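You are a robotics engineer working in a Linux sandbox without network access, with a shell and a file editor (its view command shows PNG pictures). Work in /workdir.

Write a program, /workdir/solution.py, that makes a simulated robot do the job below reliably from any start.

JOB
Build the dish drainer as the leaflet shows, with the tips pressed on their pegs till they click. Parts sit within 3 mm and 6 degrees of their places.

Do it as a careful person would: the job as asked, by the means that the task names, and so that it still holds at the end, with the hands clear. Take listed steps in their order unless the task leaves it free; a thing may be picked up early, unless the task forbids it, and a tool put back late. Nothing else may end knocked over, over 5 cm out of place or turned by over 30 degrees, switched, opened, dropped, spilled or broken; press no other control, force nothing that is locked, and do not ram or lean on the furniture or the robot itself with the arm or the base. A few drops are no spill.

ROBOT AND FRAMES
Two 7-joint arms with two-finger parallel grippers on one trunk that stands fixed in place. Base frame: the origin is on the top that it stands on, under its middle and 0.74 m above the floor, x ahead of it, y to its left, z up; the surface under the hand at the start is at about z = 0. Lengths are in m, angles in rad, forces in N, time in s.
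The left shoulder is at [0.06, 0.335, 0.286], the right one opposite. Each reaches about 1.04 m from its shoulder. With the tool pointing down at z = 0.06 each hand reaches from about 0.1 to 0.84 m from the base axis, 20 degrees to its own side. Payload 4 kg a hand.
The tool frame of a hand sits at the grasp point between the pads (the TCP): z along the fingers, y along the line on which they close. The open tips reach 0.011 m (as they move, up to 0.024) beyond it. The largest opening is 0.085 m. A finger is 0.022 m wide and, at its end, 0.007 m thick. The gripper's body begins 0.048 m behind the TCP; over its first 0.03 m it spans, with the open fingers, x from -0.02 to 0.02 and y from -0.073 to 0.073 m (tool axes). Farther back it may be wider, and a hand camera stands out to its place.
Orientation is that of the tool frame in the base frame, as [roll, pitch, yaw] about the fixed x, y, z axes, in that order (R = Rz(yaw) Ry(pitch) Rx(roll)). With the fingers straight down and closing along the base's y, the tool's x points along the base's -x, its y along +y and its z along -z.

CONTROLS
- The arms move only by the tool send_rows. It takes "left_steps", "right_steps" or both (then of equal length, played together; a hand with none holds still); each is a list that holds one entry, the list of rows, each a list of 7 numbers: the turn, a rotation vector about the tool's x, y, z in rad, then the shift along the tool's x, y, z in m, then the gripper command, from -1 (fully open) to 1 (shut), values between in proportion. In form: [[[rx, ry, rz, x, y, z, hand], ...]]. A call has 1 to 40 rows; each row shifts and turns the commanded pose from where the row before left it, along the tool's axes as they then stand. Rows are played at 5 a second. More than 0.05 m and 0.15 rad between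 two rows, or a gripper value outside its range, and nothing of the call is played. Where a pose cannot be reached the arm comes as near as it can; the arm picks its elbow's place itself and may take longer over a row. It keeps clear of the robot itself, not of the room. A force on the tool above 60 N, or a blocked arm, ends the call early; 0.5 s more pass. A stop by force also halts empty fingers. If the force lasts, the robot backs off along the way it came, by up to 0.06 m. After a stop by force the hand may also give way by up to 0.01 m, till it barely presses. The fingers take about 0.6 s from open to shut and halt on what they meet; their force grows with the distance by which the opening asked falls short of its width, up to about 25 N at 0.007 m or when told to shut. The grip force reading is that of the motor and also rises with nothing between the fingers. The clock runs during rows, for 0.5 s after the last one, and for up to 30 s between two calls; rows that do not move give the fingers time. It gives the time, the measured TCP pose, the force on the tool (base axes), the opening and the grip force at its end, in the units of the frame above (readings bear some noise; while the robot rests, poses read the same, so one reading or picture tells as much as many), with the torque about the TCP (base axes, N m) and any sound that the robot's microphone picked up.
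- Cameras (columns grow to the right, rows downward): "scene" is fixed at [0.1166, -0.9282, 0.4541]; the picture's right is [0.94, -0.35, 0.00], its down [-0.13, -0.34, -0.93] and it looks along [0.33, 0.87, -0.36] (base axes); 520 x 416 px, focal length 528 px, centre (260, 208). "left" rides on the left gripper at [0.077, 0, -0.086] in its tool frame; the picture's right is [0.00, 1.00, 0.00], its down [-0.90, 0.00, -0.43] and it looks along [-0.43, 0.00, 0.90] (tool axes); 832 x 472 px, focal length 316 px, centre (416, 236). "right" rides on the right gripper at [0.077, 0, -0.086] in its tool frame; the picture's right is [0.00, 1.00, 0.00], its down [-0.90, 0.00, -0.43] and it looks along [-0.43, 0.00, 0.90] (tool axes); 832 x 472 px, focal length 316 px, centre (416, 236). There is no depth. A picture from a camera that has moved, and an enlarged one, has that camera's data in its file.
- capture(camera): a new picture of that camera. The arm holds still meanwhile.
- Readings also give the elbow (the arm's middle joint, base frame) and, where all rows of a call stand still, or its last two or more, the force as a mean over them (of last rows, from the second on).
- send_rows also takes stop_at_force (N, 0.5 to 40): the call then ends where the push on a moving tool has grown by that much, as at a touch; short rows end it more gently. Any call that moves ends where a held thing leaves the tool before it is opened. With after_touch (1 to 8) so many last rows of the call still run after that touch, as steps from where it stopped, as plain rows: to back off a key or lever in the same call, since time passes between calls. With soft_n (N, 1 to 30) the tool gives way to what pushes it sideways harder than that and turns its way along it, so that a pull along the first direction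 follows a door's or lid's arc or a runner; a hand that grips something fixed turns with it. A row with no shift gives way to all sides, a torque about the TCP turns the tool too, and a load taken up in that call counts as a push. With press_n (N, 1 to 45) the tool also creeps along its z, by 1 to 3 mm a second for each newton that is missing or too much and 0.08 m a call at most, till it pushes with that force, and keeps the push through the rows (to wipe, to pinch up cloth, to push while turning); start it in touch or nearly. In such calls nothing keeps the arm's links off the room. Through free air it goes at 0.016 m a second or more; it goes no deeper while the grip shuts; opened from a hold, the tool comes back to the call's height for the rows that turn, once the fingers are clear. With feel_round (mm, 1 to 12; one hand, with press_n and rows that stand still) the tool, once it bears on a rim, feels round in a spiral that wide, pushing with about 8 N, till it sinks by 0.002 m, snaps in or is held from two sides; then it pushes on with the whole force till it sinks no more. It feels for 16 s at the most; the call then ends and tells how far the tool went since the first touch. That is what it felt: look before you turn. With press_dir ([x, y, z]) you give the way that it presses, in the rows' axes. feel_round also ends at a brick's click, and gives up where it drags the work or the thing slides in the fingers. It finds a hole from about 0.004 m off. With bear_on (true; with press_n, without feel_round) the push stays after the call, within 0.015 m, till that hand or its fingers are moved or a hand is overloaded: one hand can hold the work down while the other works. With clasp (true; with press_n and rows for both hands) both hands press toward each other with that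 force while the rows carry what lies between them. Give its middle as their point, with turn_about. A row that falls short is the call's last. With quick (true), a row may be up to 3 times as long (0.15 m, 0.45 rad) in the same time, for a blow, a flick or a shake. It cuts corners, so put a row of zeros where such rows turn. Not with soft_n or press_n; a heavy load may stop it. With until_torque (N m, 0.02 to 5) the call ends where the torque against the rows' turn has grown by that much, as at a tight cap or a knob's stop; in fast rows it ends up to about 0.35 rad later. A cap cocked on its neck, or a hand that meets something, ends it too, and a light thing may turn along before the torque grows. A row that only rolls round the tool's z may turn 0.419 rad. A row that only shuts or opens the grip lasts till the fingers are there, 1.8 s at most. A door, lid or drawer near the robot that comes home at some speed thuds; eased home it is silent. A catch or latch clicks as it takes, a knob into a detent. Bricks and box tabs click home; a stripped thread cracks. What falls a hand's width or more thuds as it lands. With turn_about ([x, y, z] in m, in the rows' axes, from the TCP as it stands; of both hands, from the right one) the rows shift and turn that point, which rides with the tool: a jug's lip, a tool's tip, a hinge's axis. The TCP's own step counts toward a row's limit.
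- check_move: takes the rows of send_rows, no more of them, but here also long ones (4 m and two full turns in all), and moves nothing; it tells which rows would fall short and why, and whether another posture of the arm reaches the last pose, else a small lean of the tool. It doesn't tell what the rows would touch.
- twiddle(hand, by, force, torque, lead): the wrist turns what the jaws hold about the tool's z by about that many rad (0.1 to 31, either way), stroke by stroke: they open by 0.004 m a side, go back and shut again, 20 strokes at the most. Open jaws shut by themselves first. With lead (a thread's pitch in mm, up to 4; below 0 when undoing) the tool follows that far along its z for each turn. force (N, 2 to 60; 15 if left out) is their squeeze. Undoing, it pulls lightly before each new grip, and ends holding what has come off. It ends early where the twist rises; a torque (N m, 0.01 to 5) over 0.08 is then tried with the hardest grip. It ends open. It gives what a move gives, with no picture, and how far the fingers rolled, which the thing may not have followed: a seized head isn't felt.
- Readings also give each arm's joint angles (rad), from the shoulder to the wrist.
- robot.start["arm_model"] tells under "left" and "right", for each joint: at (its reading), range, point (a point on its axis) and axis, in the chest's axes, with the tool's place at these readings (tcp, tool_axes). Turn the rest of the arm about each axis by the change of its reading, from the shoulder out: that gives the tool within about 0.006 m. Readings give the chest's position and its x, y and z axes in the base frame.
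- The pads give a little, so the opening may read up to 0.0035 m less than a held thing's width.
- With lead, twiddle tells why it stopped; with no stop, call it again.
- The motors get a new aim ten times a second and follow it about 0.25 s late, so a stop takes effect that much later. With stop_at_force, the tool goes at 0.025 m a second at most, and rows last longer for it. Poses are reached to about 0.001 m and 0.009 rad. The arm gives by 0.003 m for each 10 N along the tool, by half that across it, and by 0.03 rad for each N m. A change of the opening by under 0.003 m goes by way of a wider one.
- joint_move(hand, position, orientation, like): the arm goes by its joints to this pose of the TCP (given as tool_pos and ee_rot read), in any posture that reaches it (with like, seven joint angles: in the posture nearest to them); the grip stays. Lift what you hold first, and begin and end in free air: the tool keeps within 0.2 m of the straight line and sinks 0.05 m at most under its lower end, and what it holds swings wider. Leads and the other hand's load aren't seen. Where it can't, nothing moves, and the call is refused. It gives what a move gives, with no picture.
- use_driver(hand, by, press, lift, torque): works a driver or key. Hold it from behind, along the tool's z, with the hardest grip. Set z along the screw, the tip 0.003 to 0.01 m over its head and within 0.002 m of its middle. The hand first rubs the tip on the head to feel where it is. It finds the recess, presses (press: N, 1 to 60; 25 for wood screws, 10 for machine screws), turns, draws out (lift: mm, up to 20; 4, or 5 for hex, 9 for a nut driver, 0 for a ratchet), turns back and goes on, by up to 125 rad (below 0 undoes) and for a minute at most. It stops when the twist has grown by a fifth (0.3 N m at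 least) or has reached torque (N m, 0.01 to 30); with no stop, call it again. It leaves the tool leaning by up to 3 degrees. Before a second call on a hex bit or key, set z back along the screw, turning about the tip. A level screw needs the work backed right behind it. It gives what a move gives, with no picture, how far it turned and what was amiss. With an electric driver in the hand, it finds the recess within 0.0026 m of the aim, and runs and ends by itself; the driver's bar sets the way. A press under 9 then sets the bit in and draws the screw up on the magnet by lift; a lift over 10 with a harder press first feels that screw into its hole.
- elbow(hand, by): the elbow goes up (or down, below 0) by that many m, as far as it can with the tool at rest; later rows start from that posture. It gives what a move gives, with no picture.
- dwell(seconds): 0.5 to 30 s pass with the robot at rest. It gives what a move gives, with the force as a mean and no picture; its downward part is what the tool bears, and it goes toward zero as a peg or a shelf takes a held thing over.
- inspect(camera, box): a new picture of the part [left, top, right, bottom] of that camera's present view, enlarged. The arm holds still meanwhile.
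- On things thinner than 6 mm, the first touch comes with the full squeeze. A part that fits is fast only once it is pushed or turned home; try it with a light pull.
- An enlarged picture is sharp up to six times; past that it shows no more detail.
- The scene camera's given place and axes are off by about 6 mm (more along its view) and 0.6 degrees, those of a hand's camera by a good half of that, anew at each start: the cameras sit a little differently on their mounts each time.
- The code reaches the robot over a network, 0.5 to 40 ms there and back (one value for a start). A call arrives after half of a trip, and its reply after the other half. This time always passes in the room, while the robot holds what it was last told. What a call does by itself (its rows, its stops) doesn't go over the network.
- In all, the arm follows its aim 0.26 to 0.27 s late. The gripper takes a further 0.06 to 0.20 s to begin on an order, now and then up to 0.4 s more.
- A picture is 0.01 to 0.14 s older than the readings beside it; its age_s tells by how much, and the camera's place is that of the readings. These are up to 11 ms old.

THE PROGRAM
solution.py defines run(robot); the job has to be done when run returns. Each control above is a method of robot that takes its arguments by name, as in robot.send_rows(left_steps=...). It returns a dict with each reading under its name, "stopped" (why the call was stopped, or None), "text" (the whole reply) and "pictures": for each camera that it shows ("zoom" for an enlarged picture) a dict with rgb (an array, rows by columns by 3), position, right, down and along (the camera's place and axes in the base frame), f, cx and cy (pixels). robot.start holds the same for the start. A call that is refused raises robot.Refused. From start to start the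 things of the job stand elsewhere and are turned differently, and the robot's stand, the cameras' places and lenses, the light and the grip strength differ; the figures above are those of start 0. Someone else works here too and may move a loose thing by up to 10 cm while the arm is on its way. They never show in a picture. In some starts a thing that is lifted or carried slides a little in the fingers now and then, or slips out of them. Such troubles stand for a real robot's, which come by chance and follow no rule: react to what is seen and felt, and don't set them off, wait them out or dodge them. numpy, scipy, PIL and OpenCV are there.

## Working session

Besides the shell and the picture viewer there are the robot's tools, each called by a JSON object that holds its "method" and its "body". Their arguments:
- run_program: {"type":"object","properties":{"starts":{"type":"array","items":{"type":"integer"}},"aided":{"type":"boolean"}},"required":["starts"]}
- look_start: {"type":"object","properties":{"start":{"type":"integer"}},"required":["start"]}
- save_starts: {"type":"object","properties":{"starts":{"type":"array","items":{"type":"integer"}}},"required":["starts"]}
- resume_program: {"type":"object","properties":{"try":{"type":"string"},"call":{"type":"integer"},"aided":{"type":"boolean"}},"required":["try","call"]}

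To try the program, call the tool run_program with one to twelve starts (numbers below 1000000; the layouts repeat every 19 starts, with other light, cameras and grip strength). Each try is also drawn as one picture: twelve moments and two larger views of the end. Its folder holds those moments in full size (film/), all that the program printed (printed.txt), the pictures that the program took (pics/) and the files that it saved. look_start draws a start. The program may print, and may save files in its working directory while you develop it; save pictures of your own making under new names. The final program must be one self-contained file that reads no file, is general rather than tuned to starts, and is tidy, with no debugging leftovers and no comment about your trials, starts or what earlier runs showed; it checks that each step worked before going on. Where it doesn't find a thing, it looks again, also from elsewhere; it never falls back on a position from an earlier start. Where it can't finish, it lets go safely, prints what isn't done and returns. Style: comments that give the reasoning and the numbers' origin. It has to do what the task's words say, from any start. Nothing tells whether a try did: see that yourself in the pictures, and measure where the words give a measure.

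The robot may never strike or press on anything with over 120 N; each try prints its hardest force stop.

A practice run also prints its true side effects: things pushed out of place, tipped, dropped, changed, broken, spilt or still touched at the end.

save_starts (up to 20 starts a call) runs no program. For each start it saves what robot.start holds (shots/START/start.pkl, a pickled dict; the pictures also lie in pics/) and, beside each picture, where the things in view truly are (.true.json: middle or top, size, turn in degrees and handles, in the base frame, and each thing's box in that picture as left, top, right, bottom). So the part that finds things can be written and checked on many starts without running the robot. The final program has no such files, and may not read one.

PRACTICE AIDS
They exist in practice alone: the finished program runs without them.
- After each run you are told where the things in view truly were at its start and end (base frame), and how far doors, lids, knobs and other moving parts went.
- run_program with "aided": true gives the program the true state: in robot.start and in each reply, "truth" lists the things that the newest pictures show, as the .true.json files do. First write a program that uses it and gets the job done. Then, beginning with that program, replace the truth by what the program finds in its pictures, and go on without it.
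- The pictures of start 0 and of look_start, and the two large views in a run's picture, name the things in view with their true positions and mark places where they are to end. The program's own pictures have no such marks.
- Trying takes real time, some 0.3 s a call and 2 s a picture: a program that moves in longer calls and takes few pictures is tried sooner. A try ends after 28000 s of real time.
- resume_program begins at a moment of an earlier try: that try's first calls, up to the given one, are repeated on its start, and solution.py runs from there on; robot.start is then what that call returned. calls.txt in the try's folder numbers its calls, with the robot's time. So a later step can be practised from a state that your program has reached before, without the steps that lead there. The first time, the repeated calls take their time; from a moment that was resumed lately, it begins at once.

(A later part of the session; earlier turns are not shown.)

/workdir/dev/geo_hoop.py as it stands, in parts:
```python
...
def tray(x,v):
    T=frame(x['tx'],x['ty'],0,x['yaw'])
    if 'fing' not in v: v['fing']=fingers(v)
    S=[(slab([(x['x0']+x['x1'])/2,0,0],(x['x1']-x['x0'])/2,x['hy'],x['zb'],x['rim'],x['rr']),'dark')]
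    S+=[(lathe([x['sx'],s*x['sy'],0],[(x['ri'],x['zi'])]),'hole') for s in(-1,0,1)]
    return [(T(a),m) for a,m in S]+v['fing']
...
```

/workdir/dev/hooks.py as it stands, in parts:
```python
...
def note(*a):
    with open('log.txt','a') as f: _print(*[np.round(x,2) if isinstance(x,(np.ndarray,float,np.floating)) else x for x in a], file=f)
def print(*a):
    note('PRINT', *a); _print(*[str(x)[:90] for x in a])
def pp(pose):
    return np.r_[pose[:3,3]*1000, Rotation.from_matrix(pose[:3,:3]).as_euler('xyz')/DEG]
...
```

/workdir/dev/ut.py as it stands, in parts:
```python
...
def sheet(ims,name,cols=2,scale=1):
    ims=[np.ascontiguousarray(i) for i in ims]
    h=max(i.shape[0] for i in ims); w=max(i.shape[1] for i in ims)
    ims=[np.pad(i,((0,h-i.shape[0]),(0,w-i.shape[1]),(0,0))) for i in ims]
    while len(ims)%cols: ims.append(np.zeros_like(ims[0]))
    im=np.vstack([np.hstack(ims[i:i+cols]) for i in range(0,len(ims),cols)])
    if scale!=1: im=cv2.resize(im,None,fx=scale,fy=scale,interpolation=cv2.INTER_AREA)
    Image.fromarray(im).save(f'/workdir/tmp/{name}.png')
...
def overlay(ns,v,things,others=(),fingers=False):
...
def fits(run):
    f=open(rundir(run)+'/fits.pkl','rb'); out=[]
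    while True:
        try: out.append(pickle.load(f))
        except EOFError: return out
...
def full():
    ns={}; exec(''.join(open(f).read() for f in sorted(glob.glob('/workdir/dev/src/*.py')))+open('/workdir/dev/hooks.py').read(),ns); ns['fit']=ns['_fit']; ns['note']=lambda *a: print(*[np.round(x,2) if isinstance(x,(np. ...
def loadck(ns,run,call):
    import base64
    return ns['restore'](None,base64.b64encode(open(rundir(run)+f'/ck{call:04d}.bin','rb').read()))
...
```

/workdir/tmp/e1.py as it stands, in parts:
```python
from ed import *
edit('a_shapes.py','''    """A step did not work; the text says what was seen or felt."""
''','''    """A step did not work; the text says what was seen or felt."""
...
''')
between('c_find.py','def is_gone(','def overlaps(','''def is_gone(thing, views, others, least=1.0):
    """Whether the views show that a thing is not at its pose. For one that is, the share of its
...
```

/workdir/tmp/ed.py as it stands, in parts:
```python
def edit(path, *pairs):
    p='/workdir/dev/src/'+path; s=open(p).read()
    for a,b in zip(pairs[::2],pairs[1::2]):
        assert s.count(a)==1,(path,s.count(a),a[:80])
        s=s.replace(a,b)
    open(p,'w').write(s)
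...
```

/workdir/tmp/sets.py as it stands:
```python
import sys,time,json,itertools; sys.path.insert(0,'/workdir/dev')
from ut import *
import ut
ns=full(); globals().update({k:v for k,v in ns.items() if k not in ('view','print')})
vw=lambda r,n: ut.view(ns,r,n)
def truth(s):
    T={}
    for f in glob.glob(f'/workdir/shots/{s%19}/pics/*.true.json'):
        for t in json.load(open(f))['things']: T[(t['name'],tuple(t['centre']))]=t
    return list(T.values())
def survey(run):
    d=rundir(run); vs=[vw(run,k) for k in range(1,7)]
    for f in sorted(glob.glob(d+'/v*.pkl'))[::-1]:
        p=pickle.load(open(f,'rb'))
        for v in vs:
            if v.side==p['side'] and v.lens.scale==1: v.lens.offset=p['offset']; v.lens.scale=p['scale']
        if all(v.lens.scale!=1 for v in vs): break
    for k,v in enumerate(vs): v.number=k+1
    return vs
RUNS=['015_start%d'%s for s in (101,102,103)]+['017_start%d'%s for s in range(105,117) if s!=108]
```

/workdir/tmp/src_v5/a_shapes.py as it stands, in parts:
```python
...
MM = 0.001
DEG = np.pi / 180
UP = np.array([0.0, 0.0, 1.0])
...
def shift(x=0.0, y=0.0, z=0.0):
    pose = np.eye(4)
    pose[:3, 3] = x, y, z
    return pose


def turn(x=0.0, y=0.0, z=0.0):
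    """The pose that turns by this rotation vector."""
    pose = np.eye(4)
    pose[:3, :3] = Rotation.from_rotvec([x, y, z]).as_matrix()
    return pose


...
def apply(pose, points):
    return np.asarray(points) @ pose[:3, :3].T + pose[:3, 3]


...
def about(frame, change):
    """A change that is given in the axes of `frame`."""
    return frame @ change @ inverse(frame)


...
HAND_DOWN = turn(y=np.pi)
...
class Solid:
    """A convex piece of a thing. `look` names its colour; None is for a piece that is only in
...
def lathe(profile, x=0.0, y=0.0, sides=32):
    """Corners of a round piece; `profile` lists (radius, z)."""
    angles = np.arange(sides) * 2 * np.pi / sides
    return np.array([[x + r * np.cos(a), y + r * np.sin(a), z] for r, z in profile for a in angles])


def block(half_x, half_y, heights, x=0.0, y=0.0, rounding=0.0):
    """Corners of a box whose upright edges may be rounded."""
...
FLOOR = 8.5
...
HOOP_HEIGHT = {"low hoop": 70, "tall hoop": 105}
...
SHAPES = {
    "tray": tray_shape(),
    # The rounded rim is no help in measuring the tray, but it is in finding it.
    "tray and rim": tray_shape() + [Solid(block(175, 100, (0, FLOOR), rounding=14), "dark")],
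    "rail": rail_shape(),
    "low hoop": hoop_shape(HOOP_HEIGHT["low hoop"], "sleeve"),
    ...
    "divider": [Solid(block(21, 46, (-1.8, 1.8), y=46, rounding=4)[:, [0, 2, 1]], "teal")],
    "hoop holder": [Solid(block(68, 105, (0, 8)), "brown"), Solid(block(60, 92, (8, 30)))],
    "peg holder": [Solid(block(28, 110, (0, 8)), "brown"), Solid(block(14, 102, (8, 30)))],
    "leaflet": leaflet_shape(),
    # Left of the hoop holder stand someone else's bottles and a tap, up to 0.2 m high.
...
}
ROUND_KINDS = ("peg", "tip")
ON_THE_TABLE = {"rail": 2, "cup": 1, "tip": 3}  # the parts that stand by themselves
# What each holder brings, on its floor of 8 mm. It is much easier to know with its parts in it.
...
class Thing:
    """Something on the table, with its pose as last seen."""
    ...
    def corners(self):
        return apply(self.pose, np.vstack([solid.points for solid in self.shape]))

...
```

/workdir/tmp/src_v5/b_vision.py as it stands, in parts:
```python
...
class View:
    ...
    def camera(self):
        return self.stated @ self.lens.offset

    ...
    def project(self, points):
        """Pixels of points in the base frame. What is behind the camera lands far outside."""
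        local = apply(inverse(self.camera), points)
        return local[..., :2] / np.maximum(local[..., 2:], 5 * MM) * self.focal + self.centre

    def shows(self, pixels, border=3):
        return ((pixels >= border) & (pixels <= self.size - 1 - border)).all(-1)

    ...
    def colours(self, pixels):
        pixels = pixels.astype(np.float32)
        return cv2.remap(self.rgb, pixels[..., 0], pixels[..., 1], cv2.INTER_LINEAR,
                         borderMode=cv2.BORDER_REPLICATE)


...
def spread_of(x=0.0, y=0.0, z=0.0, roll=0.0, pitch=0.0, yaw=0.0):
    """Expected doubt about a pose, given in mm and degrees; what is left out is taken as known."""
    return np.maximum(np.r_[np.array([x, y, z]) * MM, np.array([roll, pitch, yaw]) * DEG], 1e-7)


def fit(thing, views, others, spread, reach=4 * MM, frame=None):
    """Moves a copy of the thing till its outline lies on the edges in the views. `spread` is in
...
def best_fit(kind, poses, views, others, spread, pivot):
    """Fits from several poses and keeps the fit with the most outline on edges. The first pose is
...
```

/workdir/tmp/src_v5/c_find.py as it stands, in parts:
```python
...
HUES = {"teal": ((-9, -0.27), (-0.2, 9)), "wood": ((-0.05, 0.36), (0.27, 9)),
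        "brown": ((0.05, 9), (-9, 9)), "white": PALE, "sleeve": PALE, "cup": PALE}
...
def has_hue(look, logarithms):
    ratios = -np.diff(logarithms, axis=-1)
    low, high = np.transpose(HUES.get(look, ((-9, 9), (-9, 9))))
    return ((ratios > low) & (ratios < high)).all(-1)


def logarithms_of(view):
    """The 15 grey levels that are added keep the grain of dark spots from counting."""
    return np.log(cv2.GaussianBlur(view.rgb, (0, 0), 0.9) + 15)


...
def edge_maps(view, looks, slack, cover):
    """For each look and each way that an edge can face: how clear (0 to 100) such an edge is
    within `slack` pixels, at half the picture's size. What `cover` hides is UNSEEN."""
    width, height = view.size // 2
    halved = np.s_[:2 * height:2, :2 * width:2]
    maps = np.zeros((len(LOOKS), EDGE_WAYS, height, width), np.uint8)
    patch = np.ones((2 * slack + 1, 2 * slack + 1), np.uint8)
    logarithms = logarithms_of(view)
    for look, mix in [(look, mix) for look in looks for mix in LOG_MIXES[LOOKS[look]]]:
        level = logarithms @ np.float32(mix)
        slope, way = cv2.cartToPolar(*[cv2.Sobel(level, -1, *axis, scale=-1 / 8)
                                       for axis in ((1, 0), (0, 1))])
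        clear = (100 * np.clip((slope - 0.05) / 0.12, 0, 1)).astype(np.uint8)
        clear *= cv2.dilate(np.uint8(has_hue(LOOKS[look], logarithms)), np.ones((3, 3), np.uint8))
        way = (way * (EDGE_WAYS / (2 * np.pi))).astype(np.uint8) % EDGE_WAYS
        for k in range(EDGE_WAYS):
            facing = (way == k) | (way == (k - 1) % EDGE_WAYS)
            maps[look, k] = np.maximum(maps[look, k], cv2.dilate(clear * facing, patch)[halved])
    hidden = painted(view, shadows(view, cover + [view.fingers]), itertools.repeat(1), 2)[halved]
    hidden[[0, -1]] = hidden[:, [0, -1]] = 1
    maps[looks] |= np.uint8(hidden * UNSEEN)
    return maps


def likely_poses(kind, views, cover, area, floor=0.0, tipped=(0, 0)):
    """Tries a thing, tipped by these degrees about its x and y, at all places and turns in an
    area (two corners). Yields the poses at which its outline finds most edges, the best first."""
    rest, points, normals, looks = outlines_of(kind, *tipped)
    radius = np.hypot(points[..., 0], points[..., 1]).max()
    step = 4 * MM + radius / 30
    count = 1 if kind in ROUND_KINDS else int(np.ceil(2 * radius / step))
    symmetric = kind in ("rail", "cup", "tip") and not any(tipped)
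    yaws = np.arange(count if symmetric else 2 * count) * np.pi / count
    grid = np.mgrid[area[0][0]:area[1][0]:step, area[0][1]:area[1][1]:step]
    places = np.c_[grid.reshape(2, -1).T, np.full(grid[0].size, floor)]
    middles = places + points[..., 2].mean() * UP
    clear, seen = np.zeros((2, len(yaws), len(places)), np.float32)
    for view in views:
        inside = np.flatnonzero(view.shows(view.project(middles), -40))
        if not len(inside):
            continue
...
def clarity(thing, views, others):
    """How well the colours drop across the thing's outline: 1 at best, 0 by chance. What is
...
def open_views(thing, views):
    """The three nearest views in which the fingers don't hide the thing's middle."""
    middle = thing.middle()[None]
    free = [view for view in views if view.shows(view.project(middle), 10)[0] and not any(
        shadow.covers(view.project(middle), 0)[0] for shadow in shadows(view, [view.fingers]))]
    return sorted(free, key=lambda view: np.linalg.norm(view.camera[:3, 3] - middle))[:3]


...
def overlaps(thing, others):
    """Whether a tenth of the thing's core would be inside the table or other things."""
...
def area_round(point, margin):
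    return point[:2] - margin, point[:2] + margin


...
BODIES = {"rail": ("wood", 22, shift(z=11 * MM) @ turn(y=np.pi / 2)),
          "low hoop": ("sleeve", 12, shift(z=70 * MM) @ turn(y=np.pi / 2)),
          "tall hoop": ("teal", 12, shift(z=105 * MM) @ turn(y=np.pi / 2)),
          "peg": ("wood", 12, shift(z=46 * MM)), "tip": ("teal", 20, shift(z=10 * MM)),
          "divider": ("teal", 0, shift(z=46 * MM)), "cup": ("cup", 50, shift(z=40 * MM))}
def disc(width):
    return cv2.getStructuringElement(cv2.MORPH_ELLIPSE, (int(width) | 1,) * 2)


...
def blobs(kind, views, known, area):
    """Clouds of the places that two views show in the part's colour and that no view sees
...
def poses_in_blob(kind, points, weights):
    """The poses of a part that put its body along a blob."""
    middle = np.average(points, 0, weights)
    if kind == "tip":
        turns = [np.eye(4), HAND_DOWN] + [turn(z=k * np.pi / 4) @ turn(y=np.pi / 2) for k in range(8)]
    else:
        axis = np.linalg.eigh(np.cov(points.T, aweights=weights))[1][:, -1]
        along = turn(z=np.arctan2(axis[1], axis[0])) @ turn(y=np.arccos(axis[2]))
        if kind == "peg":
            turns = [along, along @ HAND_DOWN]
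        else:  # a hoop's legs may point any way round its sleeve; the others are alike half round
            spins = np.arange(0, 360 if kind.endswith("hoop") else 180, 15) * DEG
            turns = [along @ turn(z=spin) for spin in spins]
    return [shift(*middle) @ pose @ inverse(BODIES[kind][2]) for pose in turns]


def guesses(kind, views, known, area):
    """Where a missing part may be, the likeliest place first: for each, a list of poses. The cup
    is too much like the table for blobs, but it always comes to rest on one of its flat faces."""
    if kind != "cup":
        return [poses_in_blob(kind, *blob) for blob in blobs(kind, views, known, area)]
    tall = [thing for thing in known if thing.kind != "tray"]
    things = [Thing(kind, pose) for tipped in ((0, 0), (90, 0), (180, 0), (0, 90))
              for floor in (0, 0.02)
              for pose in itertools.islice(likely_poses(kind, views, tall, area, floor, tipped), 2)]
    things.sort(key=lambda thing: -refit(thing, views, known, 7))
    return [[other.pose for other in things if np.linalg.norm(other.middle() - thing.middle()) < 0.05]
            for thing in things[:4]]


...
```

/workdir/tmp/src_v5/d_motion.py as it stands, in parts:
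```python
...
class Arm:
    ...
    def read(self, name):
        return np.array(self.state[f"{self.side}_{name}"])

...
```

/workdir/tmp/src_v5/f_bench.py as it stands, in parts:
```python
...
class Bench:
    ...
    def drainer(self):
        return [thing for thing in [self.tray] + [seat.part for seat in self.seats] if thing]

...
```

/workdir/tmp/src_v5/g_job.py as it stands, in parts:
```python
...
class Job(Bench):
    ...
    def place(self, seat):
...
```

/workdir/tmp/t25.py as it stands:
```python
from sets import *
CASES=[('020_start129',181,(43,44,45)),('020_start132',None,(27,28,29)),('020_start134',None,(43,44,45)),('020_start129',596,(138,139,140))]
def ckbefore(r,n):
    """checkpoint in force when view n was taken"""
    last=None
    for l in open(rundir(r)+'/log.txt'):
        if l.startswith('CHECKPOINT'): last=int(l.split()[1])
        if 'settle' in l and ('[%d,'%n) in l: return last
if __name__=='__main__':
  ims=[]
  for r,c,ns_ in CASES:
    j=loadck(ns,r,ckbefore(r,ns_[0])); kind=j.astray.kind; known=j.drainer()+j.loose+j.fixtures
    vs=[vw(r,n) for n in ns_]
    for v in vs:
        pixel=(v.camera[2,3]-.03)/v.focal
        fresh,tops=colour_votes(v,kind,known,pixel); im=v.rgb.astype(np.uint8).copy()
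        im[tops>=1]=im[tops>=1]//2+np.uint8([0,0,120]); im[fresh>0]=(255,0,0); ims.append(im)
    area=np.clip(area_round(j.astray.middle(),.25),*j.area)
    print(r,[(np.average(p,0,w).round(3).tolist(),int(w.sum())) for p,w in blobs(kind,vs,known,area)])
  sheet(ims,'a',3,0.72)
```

View /workdir/tmp/b.png

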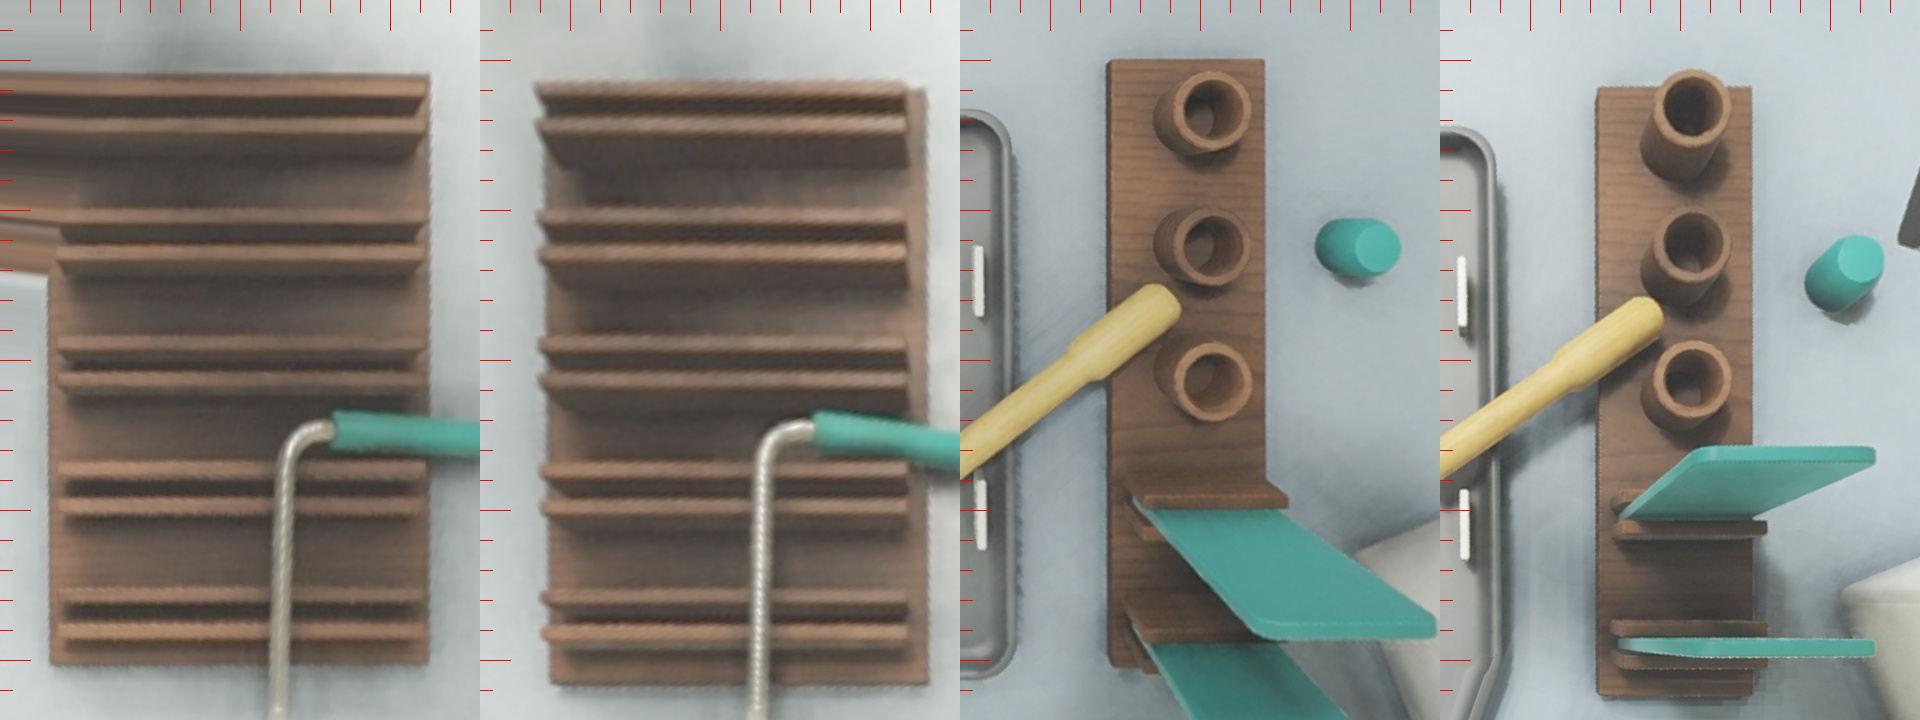

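```bash
cd /workdir/tmp; cat ed.py; cat > e30.py <<'P'
from ed import *
edit('a_shapes.py',
'''    "hoop holder": [Solid(block(68, 105, (0, 8)), "brown"), Solid(block(60, 92, (8, 30)))],
    "peg holder": [Solid(block(28, 110, (0, 8)), "brown"), Solid(block(14, 102, (8, 30)))],
''','''    "hoop holder": [Solid(block(68, 105, (0, 8)), "brown")]
    + [Solid(block(60, 8, (8, 30), y=k * 42)) for k in range(-2, 3)],
    "peg holder": [Solid(block(28, 110, (0, 8)), "brown")]
    + [Solid(lathe([(13, 8), (13, 29)], y=k * 45, sides=12)) for k in (-2, -1, 0)]
    + [Solid(block(26, 7, (8, 29), y=k * 45)) for k in (1, 2)],
''',
'''ROUND_KINDS = ("peg", "tip")
''','''SHAPES.update({"sleeve of " + kind: SHAPES[kind][:1] for kind in HOOP_HEIGHT})
ROUND_KINDS = ("peg", "tip")
''')
edit('c_find.py',
'''    logarithms = logarithms_of(view)
    coloured = has_hue(look, logarithms)
    if look == "sleeve":  # the table is pale too, but a sleeve stands out as lighter and warmer
        level = logarithms @ np.float32([3, 0, -2])
        coloured &= cv2.morphologyEx(level, cv2.MORPH_TOPHAT, disc(0.03 / pixel)) > 0.17
''','''    coloured = has_hue(look, logarithms_of(view))
''',
'''        if kind == "peg":
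            turns = [along, along @ HAND_DOWN]
        else:  # a hoop's legs may point any way round its sleeve; the others are alike half round
            spins = np.arange(0, 360 if kind.endswith("hoop") else 180, 15) * DEG
            turns = [along @ turn(z=spin) for spin in spins]
''','''        turns = ([along, along @ HAND_DOWN] if kind == "peg"
                 else [along @ turn(z=spin * DEG) for spin in range(0, 180, 15)])
''',
'''    symmetric = kind in ("rail", "cup", "tip") and not any(tipped)
''','''    symmetric = kind.startswith(("rail", "cup", "tip", "sleeve")) and not any(tipped)
''')
s=open('/workdir/dev/src/c_find.py').read()
s=s[:s.index('def guesses(')]+'''def by_outline(kind, tippings, floors, views, known, area):
    """Tries a thing's outline at these tilts and heights. For each of the places where it shows
    best, gives the poses that were found there, the best first."""
    hue = HUES[SHAPES[kind][0].look]
    found = []
    for floor in floors:
        # What may hide it at that height, and what has edges like its own.
        cover = [Thing(thing.kind, thing.pose, [solid]) for thing in known for solid in thing.shape
                 if solid.look != "hole" and (HUES.get(solid.look) == hue or apply(
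                     thing.pose, solid.points)[:, 2].max() > floor + 0.032)]
        for tipped in tippings:
            for pose in itertools.islice(likely_poses(kind, views, cover, area, floor, tipped), 2):
                thing = Thing(kind, pose)
                near = open_views(thing, views) or views
                thing.pose, share, _ = fit(thing, near, known, spread_of(5, 5, 6, 12, 12, 8),
                                           5 * MM, shift(*thing.middle()))
                found.append((share + clarity(thing, near, known), thing))
    places = []
    for value, thing in sorted(found, key=lambda entry: -entry[0]):
        same = [place for place in places if np.linalg.norm(place[0].middle() - thing.middle()) < 0.035]
        if same:
            same[0].append(thing)
        elif value > 0.7:
            note('    outline', kind, thing.middle() * 1000, value)  # LOG
            places.append([thing])
    return [[thing.pose for thing in place] for place in places[:4]]


def guesses(kind, views, known, area):
    """Where a missing part may be, the likeliest place first: for each, a list of poses. Cup and
    pale sleeves are too much like the table for blobs, and a teal one is often half hidden."""
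    if kind == "cup":
        tippings = [(roll, 0) for roll in range(0, 181, 30)] + [(0, 45), (0, 90)]
        return by_outline(kind, tippings, (0, 0.015), views, known, area)
    if kind not in HOOP_HEIGHT:
        return [poses_in_blob(kind, *blob) for blob in blobs(kind, views, known, area)]
    sleeves = by_outline("sleeve of " + kind, [(0, 0), (0, 18), (0, 40)],
                         np.arange(0, HOOP_HEIGHT[kind] + 15, 13) * MM, views, known, area)
    return [[poses[0] @ about(BODIES[kind][2], turn(z=spin * DEG)) for spin in range(0, 360, 15)]
            for poses in sleeves]


def laid_flat(thing):
    """The thing, tipped on to a side that it nearly rests on, on the table and on the tray."""
    middle = thing.middle()
    sides = [side for side in ConvexHull(thing.corners()).equations if side[2] < -np.cos(12 * DEG)]
    if not sides:
        return []
    side = max(sides, key=lambda side: side[:3] @ middle + side[3])
    pose = about(shift(*middle), turn(*np.cross(UP, side[:3]))) @ thing.pose
    lowest = Thing(thing.kind, pose).corners()[:, 2].min()
    return [Thing(thing.kind, shift(z=floor - lowest) @ pose) for floor in (0, FLOOR * MM)]


def settle_on(kind, poses, views, known):
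    """Fits a part freely from these poses. Gives how well the best fit shows (0 to 1), and it."""
    body = BODIES[kind][2]
    spread = spread_of(4, 4, 8, 12, 12, 0 if kind in ROUND_KINDS else 10)
    solid = [thing for thing in known if not thing.kind.endswith("holder")]
    poses = [pose for pose in poses if Thing(kind, pose).corners()[:, 2].min() > -0.025] or poses
    for _ in range(2):
        pose, share, _ = best_fit(kind, poses, views, known, spread, body)
        # A blob's middle is off where a part of it is hidden, and the two ends look much alike.
        poses = [pose @ about(body, shift(z=along * MM)) for along in (0, -8, 8, -18, 18)]
        poses.append(pose @ about(body, HAND_DOWN if kind not in HOOP_HEIGHT else np.eye(4)))
    results = [(share, Thing(kind, pose))]
    # Heights are the least sure in pictures from above, so lying flat gets the benefit of doubt.
    for flat in laid_flat(Thing(kind, pose)):
        flat.pose, share, _ = fit(flat, views, known, spread_of(3, 3, yaw=3), 3 * MM,
                                  shift(*flat.middle()))
        results.append((share + 0.05, flat))
    for share, thing in results: note('    settle', kind, pp(thing.pose), share, clarity(thing, views, known), 'low', thing.corners()[:, 2].min() * 1000, overlaps(thing, solid), [v.number for v in views])  # LOG
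    value, thing = max((((share + clarity(thing, views, known)) / 2 - overlaps(thing, solid), thing)
                        for share, thing in results), key=lambda entry: entry[0])
    thing.pose = shift(z=max(-thing.corners()[:, 2].min(), 0)) @ thing.pose
    return value, thing
'''
open('/workdir/dev/src/c_find.py','w').write(s)
P
python e30.py; cat > t27.py <<'P'
from t25 import *
CASES=CASES+[('020_start132',None,(124,125,126)),('020_start132',None,(127,128,129)),('020_start132',None,(149,150,151)),('020_start130',None,(74,75,76)),('020_start130',None,(77,78,79)),('020_start133',None,(104,105,106)),('020_start133',None,(107,108,109))]
ims=[]
for i in map(int,sys.argv[1:]):
    r,c,ns_=CASES[i]
    j=loadck(ns,r,ckbefore(r,ns_[0])); 
    kind=j.astray.kind if j.astray else 'tall hoop'; known=j.drainer()+j.loose+j.fixtures
    vs=[vw(r,n) for n in ns_]
    for v,n in zip(vs,ns_): v.number=n
    area=np.clip(area_round(j.astray.middle() if j.astray else j.tray.middle(),.25),*j.area)
    t0=time.time(); print(r,ns_,kind)
    G=guesses(kind,vs,known,area); t1=time.time()
    val,th=settle_on(kind,G[0],vs,known); print('  ->',round(val,2),(th.middle()*1000).round(1),pp(th.pose).round(1),round(t1-t0),round(time.time()-t1))
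    for v in vs:
        im=overlay(ns,v,[th],known); p=v.project(th.middle()).astype(int); im=np.pad(im,((150,150),(150,150),(0,0)))[max(p[1]+50,0):p[1]+250,max(p[0]+25,0):p[0]+275]; ims.append(cv2.resize(im,(330,264),interpolation=cv2.INTER_CUBIC) if im.size else np.zeros((264,330,3),np.uint8))
sheet(ims,'a'+sys.argv[1],6,1)
P
python t27.py 0 1 2 3 4 5 > o1.txt & python t27.py 6 7 8 9 10 > o2.txt; wait; cat o1.txt o2.txt | tr -s ' ' | cut -c1-150
```

```text
def edit(path, *pairs):
    p='/workdir/dev/src/'+path; s=open(p).read()
    for a,b in zip(pairs[::2],pairs[1::2]):
        assert s.count(a)==1,(path,s.count(a),a[:80])
        s=s.replace(a,b)
    open(p,'w').write(s)
def between(path,start,end,new):
    p='/workdir/dev/src/'+path; s=open(p).read()
    assert s.count(start)==1,(path,s.count(start),start)
    i=s.index(start); j=s.index(end,i+len(start)) if end else len(s)
    open(p,'w').write(s[:i]+new+s[j:])
020_start129 (43, 44, 45) low hoop
 outline sleeve of low hoop [420.82 266.06 9.4 ] 1.91
 outline sleeve of low hoop [472.51 239.98 22.33] 1.07
 outline sleeve of low hoop [414.77 239. 47.34] 1.01
 outline sleeve of low hoop [441.61 277.91 97.35] 0.86
 outline sleeve of low hoop [430.42 298.9 57.97] 0.84
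 outline sleeve of low hoop [414. 246.62 104.85] 0.77
 settle low hoop [ 478.2 289.77 42.34 -117.47 -9.54 118.94] 0.77 0.92 low -0.98 False [43, 44, 45]
 settle low hoop [ 480.62 292.92 32.9 -112.53 -0.06 116.78] 0.61 0.75 low 0.0 False [43, 44, 45]
 settle low hoop [ 477.59 294.32 41.4 -112.53 -0.06 117.64] 0.65 0.92 low 8.5 False [43, 44, 45]
 -> 0.85 [451. 278.6 26.6] [ 478.2 289.8 43.3 -117.5 -9.5 118.9] 8 2
020_start132 (27, 28, 29) low hoop
 outline sleeve of low hoop [458.77 -62.22 36.4 ] 1.9
 outline sleeve of low hoop [558.33 22.71 6.7 ] 1.06
 outline sleeve of low hoop [508.18 -28.43 17.31] 1.02
 outline sleeve of low hoop [311.16 241.75 72.15] 0.92
 outline sleeve of low hoop [353.84 243.51 76.49] 0.74
 outline sleeve of low hoop [315.59 215.02 105.72] 0.72
 settle low hoop [450.79 2.84 11.72 69.81 0.93 6.76] 0.86 0.94 low 9.07 False [27, 28, 29]
 settle low hoop [452.3 2.79 1.9 71.56 0. 6.83] 0.66 0.69 low 0.0 True [27, 28, 29]
 settle low hoop [450.91 3.06 10.4 71.56 0. 6.92] 0.85 0.92 low 8.5 False [27, 28, 29]
 -> 0.9 [454.2 -31.7 25.8] [450.8 2.8 11.7 69.8 0.9 6.8] 8 3
020_start134 (43, 44, 45) low hoop
 outline sleeve of low hoop [287.62 157.08 11.21] 1.83
 outline sleeve of low hoop [328.35 283.18 18.59] 0.96
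 outline sleeve of low hoop [341.47 143.46 36.65] 0.9
 outline sleeve of low hoop [286.85 208.6 25.04] 0.82
 outline sleeve of low hoop [467.36 260.93 102.29] 0.76
 outline sleeve of low hoop [344.93 251.25 75.39] 0.73
 outline sleeve of low hoop [428.71 265.43 93.63] 0.71
 settle low hoop [ 336.48 203.94 29.99 -105.58 9.42 129.56] 0.66 0.85 low 0.02 False [43, 44, 45]
 settle low hoop [338.17 205.4 22.96 -97.54 14.4 131.32] 0.56 0.92 low 0.0 False [43, 44, 45]
 settle low hoop [339.8 204.72 31.46 -97.54 14.4 133.12] 0.52 0.8 low 8.5 False [43, 44, 45]
 -> 0.76 [313.3 183.3 20.1] [ 336.5 203.9 30. -105.6 9.4 129.6] 8 2
020_start129 (138, 139, 140) tall hoop
 outline sleeve of tall hoop [414.8 88.09 113.26] 1.96
 outline sleeve of tall hoop [405.46 136.62 32.46] 1.85
 outline sleeve of tall hoop [408.32 122.07 130.77] 1.28
 outline sleeve of tall hoop [407.98 121.02 93.53] 1.14
 outline sleeve of tall hoop [425.33 79.66 18.83] 1.02
 settle tall hoop [414.73 88.99 8.71 0.44 0.1 -0.14] 0.9 0.96 low 8.81 True [138, 139, 140]
 settle tall hoop [414.59 87.05 -0.2 0. 0. -0.71] 0.79 0.74 low 0.0 True [138, 139, 140]
 settle tall hoop [414.85 88.1 8.3 0. 0. -0.2 ] 0.97 0.96 low 8.5 True [138, 139, 140]
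 -> -0.03 [414.9 88.1 64. ] [414.9 88.1 8.3 0. 0. -0.2] 12 5
020_start132 (124, 125, 126) tall hoop
 outline sleeve of tall hoop [416.6 39.64 111.17] 1.72
 outline sleeve of tall hoop [223.13 22.46 3.48] 1.7
 outline sleeve of tall hoop [373.62 246.99 18.78] 1.64
 outline sleeve of tall hoop [299.89 181.95 127.51] 1.13
 outline sleeve of tall hoop [221.65 13.52 39.39] 0.77
 outline sleeve of tall hoop [358.18 216.33 43.5 ] 0.71
 settle tall hoop [415.42 38.62 6.71 -0.43 -0.17 1.57] 0.74 0.91 low 6.76 True [124, 125, 126]
 settle tall hoop [416.28 39.9 -0.2 -0. -0. 1.33] 0.61 0.42 low 0.0 True [124, 125, 126]
 settle tall hoop [414.8 38.85 8.3 -0. -0. 1.53] 0.79 0.91 low 8.5 True [124, 125, 126]
 -> -0.15 [414.8 38.9 64. ] [414.8 38.9 8.3 -0. -0. 1.5] 9 4
020_start132 (127, 128, 129) tall hoop
 outline sleeve of tall hoop [372.47 235.77 20.25] 1.82
 outline sleeve of tall hoop [222.82 22.1 5.08] 1.67
 outline sleeve of tall hoop [416.26 40.69 108.6 ] 1.62
 outline sleeve of tall hoop [ 396.32 -175.95 132.82] 1.56
 outline sleeve of tall hoop [301.72 161.44 111.67] 1.17
 outline sleeve of tall hoop [442.49 49.65 86.91] 0.96
 settle tall hoop [477.95 244.99 15.46 -88.5 -18.54 94.51] 0.74 0.93 low -3.36 True [127, 128, 129]
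 settle tall hoop [479.56 246.28 11.95 -89.99 -10.36 94.84] 0.46 0.48 low 0.0 True [127, 128, 129]
 settle tall hoop [476.85 245.4 20.45 -89.99 -10.36 93.77] 0.53 0.55 low 8.5 True [127, 128, 129]
 -> -0.16 [423.2 240.9 20. ] [478. 245. 18.8 -88.5 -18.5 94.5] 8 2
020_start132 (149, 150, 151) tall hoop
 outline sleeve of tall hoop [373.79 235. 18.66] 1.75
 outline sleeve of tall hoop [415.64 39.34 114.73] 1.74
 outline sleeve of tall hoop [223.57 22.21 6.05] 1.5
 outline sleeve of tall hoop [257.94 49.31 54.66] 1.14
 outline sleeve of tall hoop [409.61 1.23 76.63] 1.08
 outline sleeve of tall hoop [298.22 73.48 103.49] 1.08
 outline sleeve of tall hoop [274.18 123.67 128.67] 0.9
 outline sleeve of tall hoop [262.73 83.55 91.38] 0.8
 settle tall hoop [478.52 243.25 15.88 88.86 17.72 -85.98] 0.72 0.96 low -2.27 False [149, 150, 151]
 settle tall hoop [477.93 243.97 11.94 90. 10.36 -86.32] 0.64 0.87 low 0.0 False [149, 150, 151]
 settle tall hoop [478.39 242.16 20.44 90. 10.36 -86.69] 0.56 0.83 low 8.5 False [149, 150, 151]
 -> 0.84 [423.7 239.7 19. ] [478.5 243.3 18.2 88.9 17.7 -86. ] 9 2
020_start130 (74, 75, 76) cup
 outline cup [428.89 -75.82 46.82] 1.89
 outline cup [542.59 230.76 91.02] 0.98
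 outline cup [540.61 81.04 63.29] 0.9
 outline cup [537.35 127.4 81.09] 0.79
 settle cup [ 429.01 -100.66 77.87 141.32 -0.26 179.96] 0.91 0.97 low -0.08 False [74, 75, 76]
 -> 0.94 [428.9 -75.8 46.9] [ 429. -100.7 77.9 141.3 -0.3 180. ] 13 3
020_start130 (77, 78, 79) cup
 outline cup [428.76 -75.81 47.05] 1.88
 outline cup [544.02 54.59 37.95] 1.11
 outline cup [428.21 -78.3 82.17] 0.76
 settle cup [ 428.85 -101.24 77.6 140.23 -0.2 179.97] 0.88 0.99 low 0.3 False [77, 78, 79]
 -> 0.93 [428.8 -75.8 47.1] [ 428.9 -101.2 77.6 140.2 -0.2 180. ] 13 4
020_start133 (104, 105, 106) cup
 outline cup [ 415.93 -168.55 42.04] 1.87
 outline cup [586.17 95.53 55.52] 1.57
 outline cup [599.38 138.21 47.18] 1.31
 outline cup [587.1 -88.31 71.44] 1.22
 outline cup [ 596.85 -117.27 46.97] 1.01
 settle cup [ 422.24 -207.23 35.03 80.91 1.77 -171. ] 0.84 0.72 low 8.54 False [104, 105, 106]
 settle cup [ 424.57 -207.45 25.01 89.96 0.01 -171.2 ] 0.22 0.28 low 0.0 False [104, 105, 106]
 settle cup [ 422.37 -211.52 33.51 89.96 0.01 -171.33] 0.48 0.6 low 8.5 False [104, 105, 106]
 -> 0.78 [ 415.9 -168.5 41.3] [ 422.2 -207.2 35. 80.9 1.8 -171. ] 10 3
020_start133 (107, 108, 109) cup
 outline cup [ 416.06 -168.93 40.15] 1.9
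 outline cup [ 596.32 -136.74 43.01] 1.76
 outline cup [593.26 6.63 66.06] 1.26
 outline cup [582.06 -65.21 81.04] 1.19
 outline cup [573.71 -31.76 44.23] 1.16
 outline cup [530.69 -80.2 89.18] 1.15
 outline cup [598.87 -69.79 43.56] 1.01
 settle cup [ 409.77 -130.19 46.42 99.06 -1.51 8.98] 0.93 0.97 low 7.67 False [107, 108, 109]
 settle cup [ 408.41 -129.14 25.06 90.04 -0.01 9.37] 0.27 0.25 low 0.0 False [107, 108, 109]
 settle cup [ 408.29 -128.01 33.56 90.04 -0.01 9.69] 0.27 0.42 low 8.5 False [107, 108, 109]
 -> 0.95 [ 416.1 -168.9 40.2] [ 409.8 -130.2 46.4 99.1 -1.5 9. ] 10 3
```

```bash
cd /workdir/tmp; cat > t28.py <<'P'
from t25 import *
def ends(thing,views):
    out=[]
    for z,s in ((79.5,1),(0,-1)):
        face=apply(thing.pose,np.stack([*np.mgrid[-60:61:4,-20:21:4],np.full((31,11),z)],-1)*MM)
        for v in views:
            ray=v.camera[:3,3]-face.mean((0,1)); c=s*ray@thing.pose[:3,2]/np.linalg.norm(ray)
            if c>.08 and v.shows(v.project(face)).all():
                L=np.log(v.colours(v.project(face)).sum(-1)+45); lo,hi=np.percentile(L,[10,90]); 
                g=np.hypot(*np.gradient(L))
                out.append((s,round(c,2),round(float(hi-lo),2),round(float(np.median(g)),3)))
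    return out
def P(a): 
    p=shift(*np.array(a[:3])*MM); p[:3,:3]=Rotation.from_euler('xyz',a[3:],degrees=True).as_matrix(); return p
for r,a,nn in (('020_start130',[428.9,-101.2,77.6,140.2,-0.2,180.],range(74,92)),('020_start133',[409.8,-130.2,46.4,99.1,-1.5,9.],range(104,110))):
    for n in nn: print(r,n,ends(Thing('cup',P(a)),[vw(r,n)]))
for r in ('020_start133','020_start130','019_start117','019_start120'):
    for f in fits(r):
        if f['kind']=='cup' and len(f['views'])==1 and f['result'][1]>.6 and np.random.rand()<.2: print(r,f['views'],ends(Thing('cup',f['result'][0]),[vw(r,f['views'][0])]))
P
python t28.py | sed 's/np.float64//g' | grep -v '\[\]$' | cut -c1-100 | head -50
```

```text
020_start130 74 [(-1, (0.72), 1.18, 0.123)]
020_start130 75 [(-1, (0.42), 0.44, 0.034)]
020_start130 76 [(-1, (0.48), 0.34, 0.046)]
020_start130 77 [(-1, (0.57), 0.85, 0.073)]
020_start130 78 [(-1, (0.52), 0.81, 0.109)]
020_start130 79 [(-1, (0.89), 1.32, 0.175)]
020_start130 80 [(-1, (0.89), 1.34, 0.181)]
020_start130 81 [(-1, (0.53), 0.88, 0.108)]
020_start130 82 [(-1, (0.56), 0.83, 0.074)]
020_start130 83 [(-1, (0.56), 0.84, 0.076)]
020_start130 84 [(-1, (0.53), 0.88, 0.106)]
020_start130 85 [(-1, (0.89), 1.33, 0.174)]
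020_start130 86 [(-1, (0.89), 1.33, 0.176)]
020_start130 87 [(-1, (0.52), 0.87, 0.107)]
020_start130 88 [(-1, (0.57), 0.82, 0.075)]
020_start130 91 [(-1, (0.8), 1.15, 0.153)]
020_start133 105 [(-1, (0.31), 0.17, 0.024)]
020_start133 106 [(-1, (0.35), 0.18, 0.024)]
020_start133 107 [(-1, (0.19), 0.15, 0.021)]
020_start130 [72] [(1, (0.89), 0.98, 0.175)]
019_start117 [1483] [(1, (0.9), 1.19, 0.233)]
019_start117 [1485] [(1, (0.72), 1.03, 0.212)]
019_start117 [1494] [(1, (0.55), 1.06, 0.203)]
019_start117 [1503] [(1, (0.3), 0.97, 0.164)]
019_start117 [1510] [(1, (0.89), 1.3, 0.244)]
019_start117 [1511] [(1, (0.73), 1.06, 0.228)]
019_start117 [1512] [(1, (0.73), 1.09, 0.209)]
019_start117 [1519] [(1, (0.31), 0.72, 0.12)]
019_start117 [1527] [(1, (0.34), 0.72, 0.108)]
019_start120 [5] [(1, (0.84), 0.92, 0.158)]
019_start120 [81] [(1, (0.88), 1.25, 0.269)]
019_start120 [81] [(1, (0.88), 1.25, 0.269)]
```

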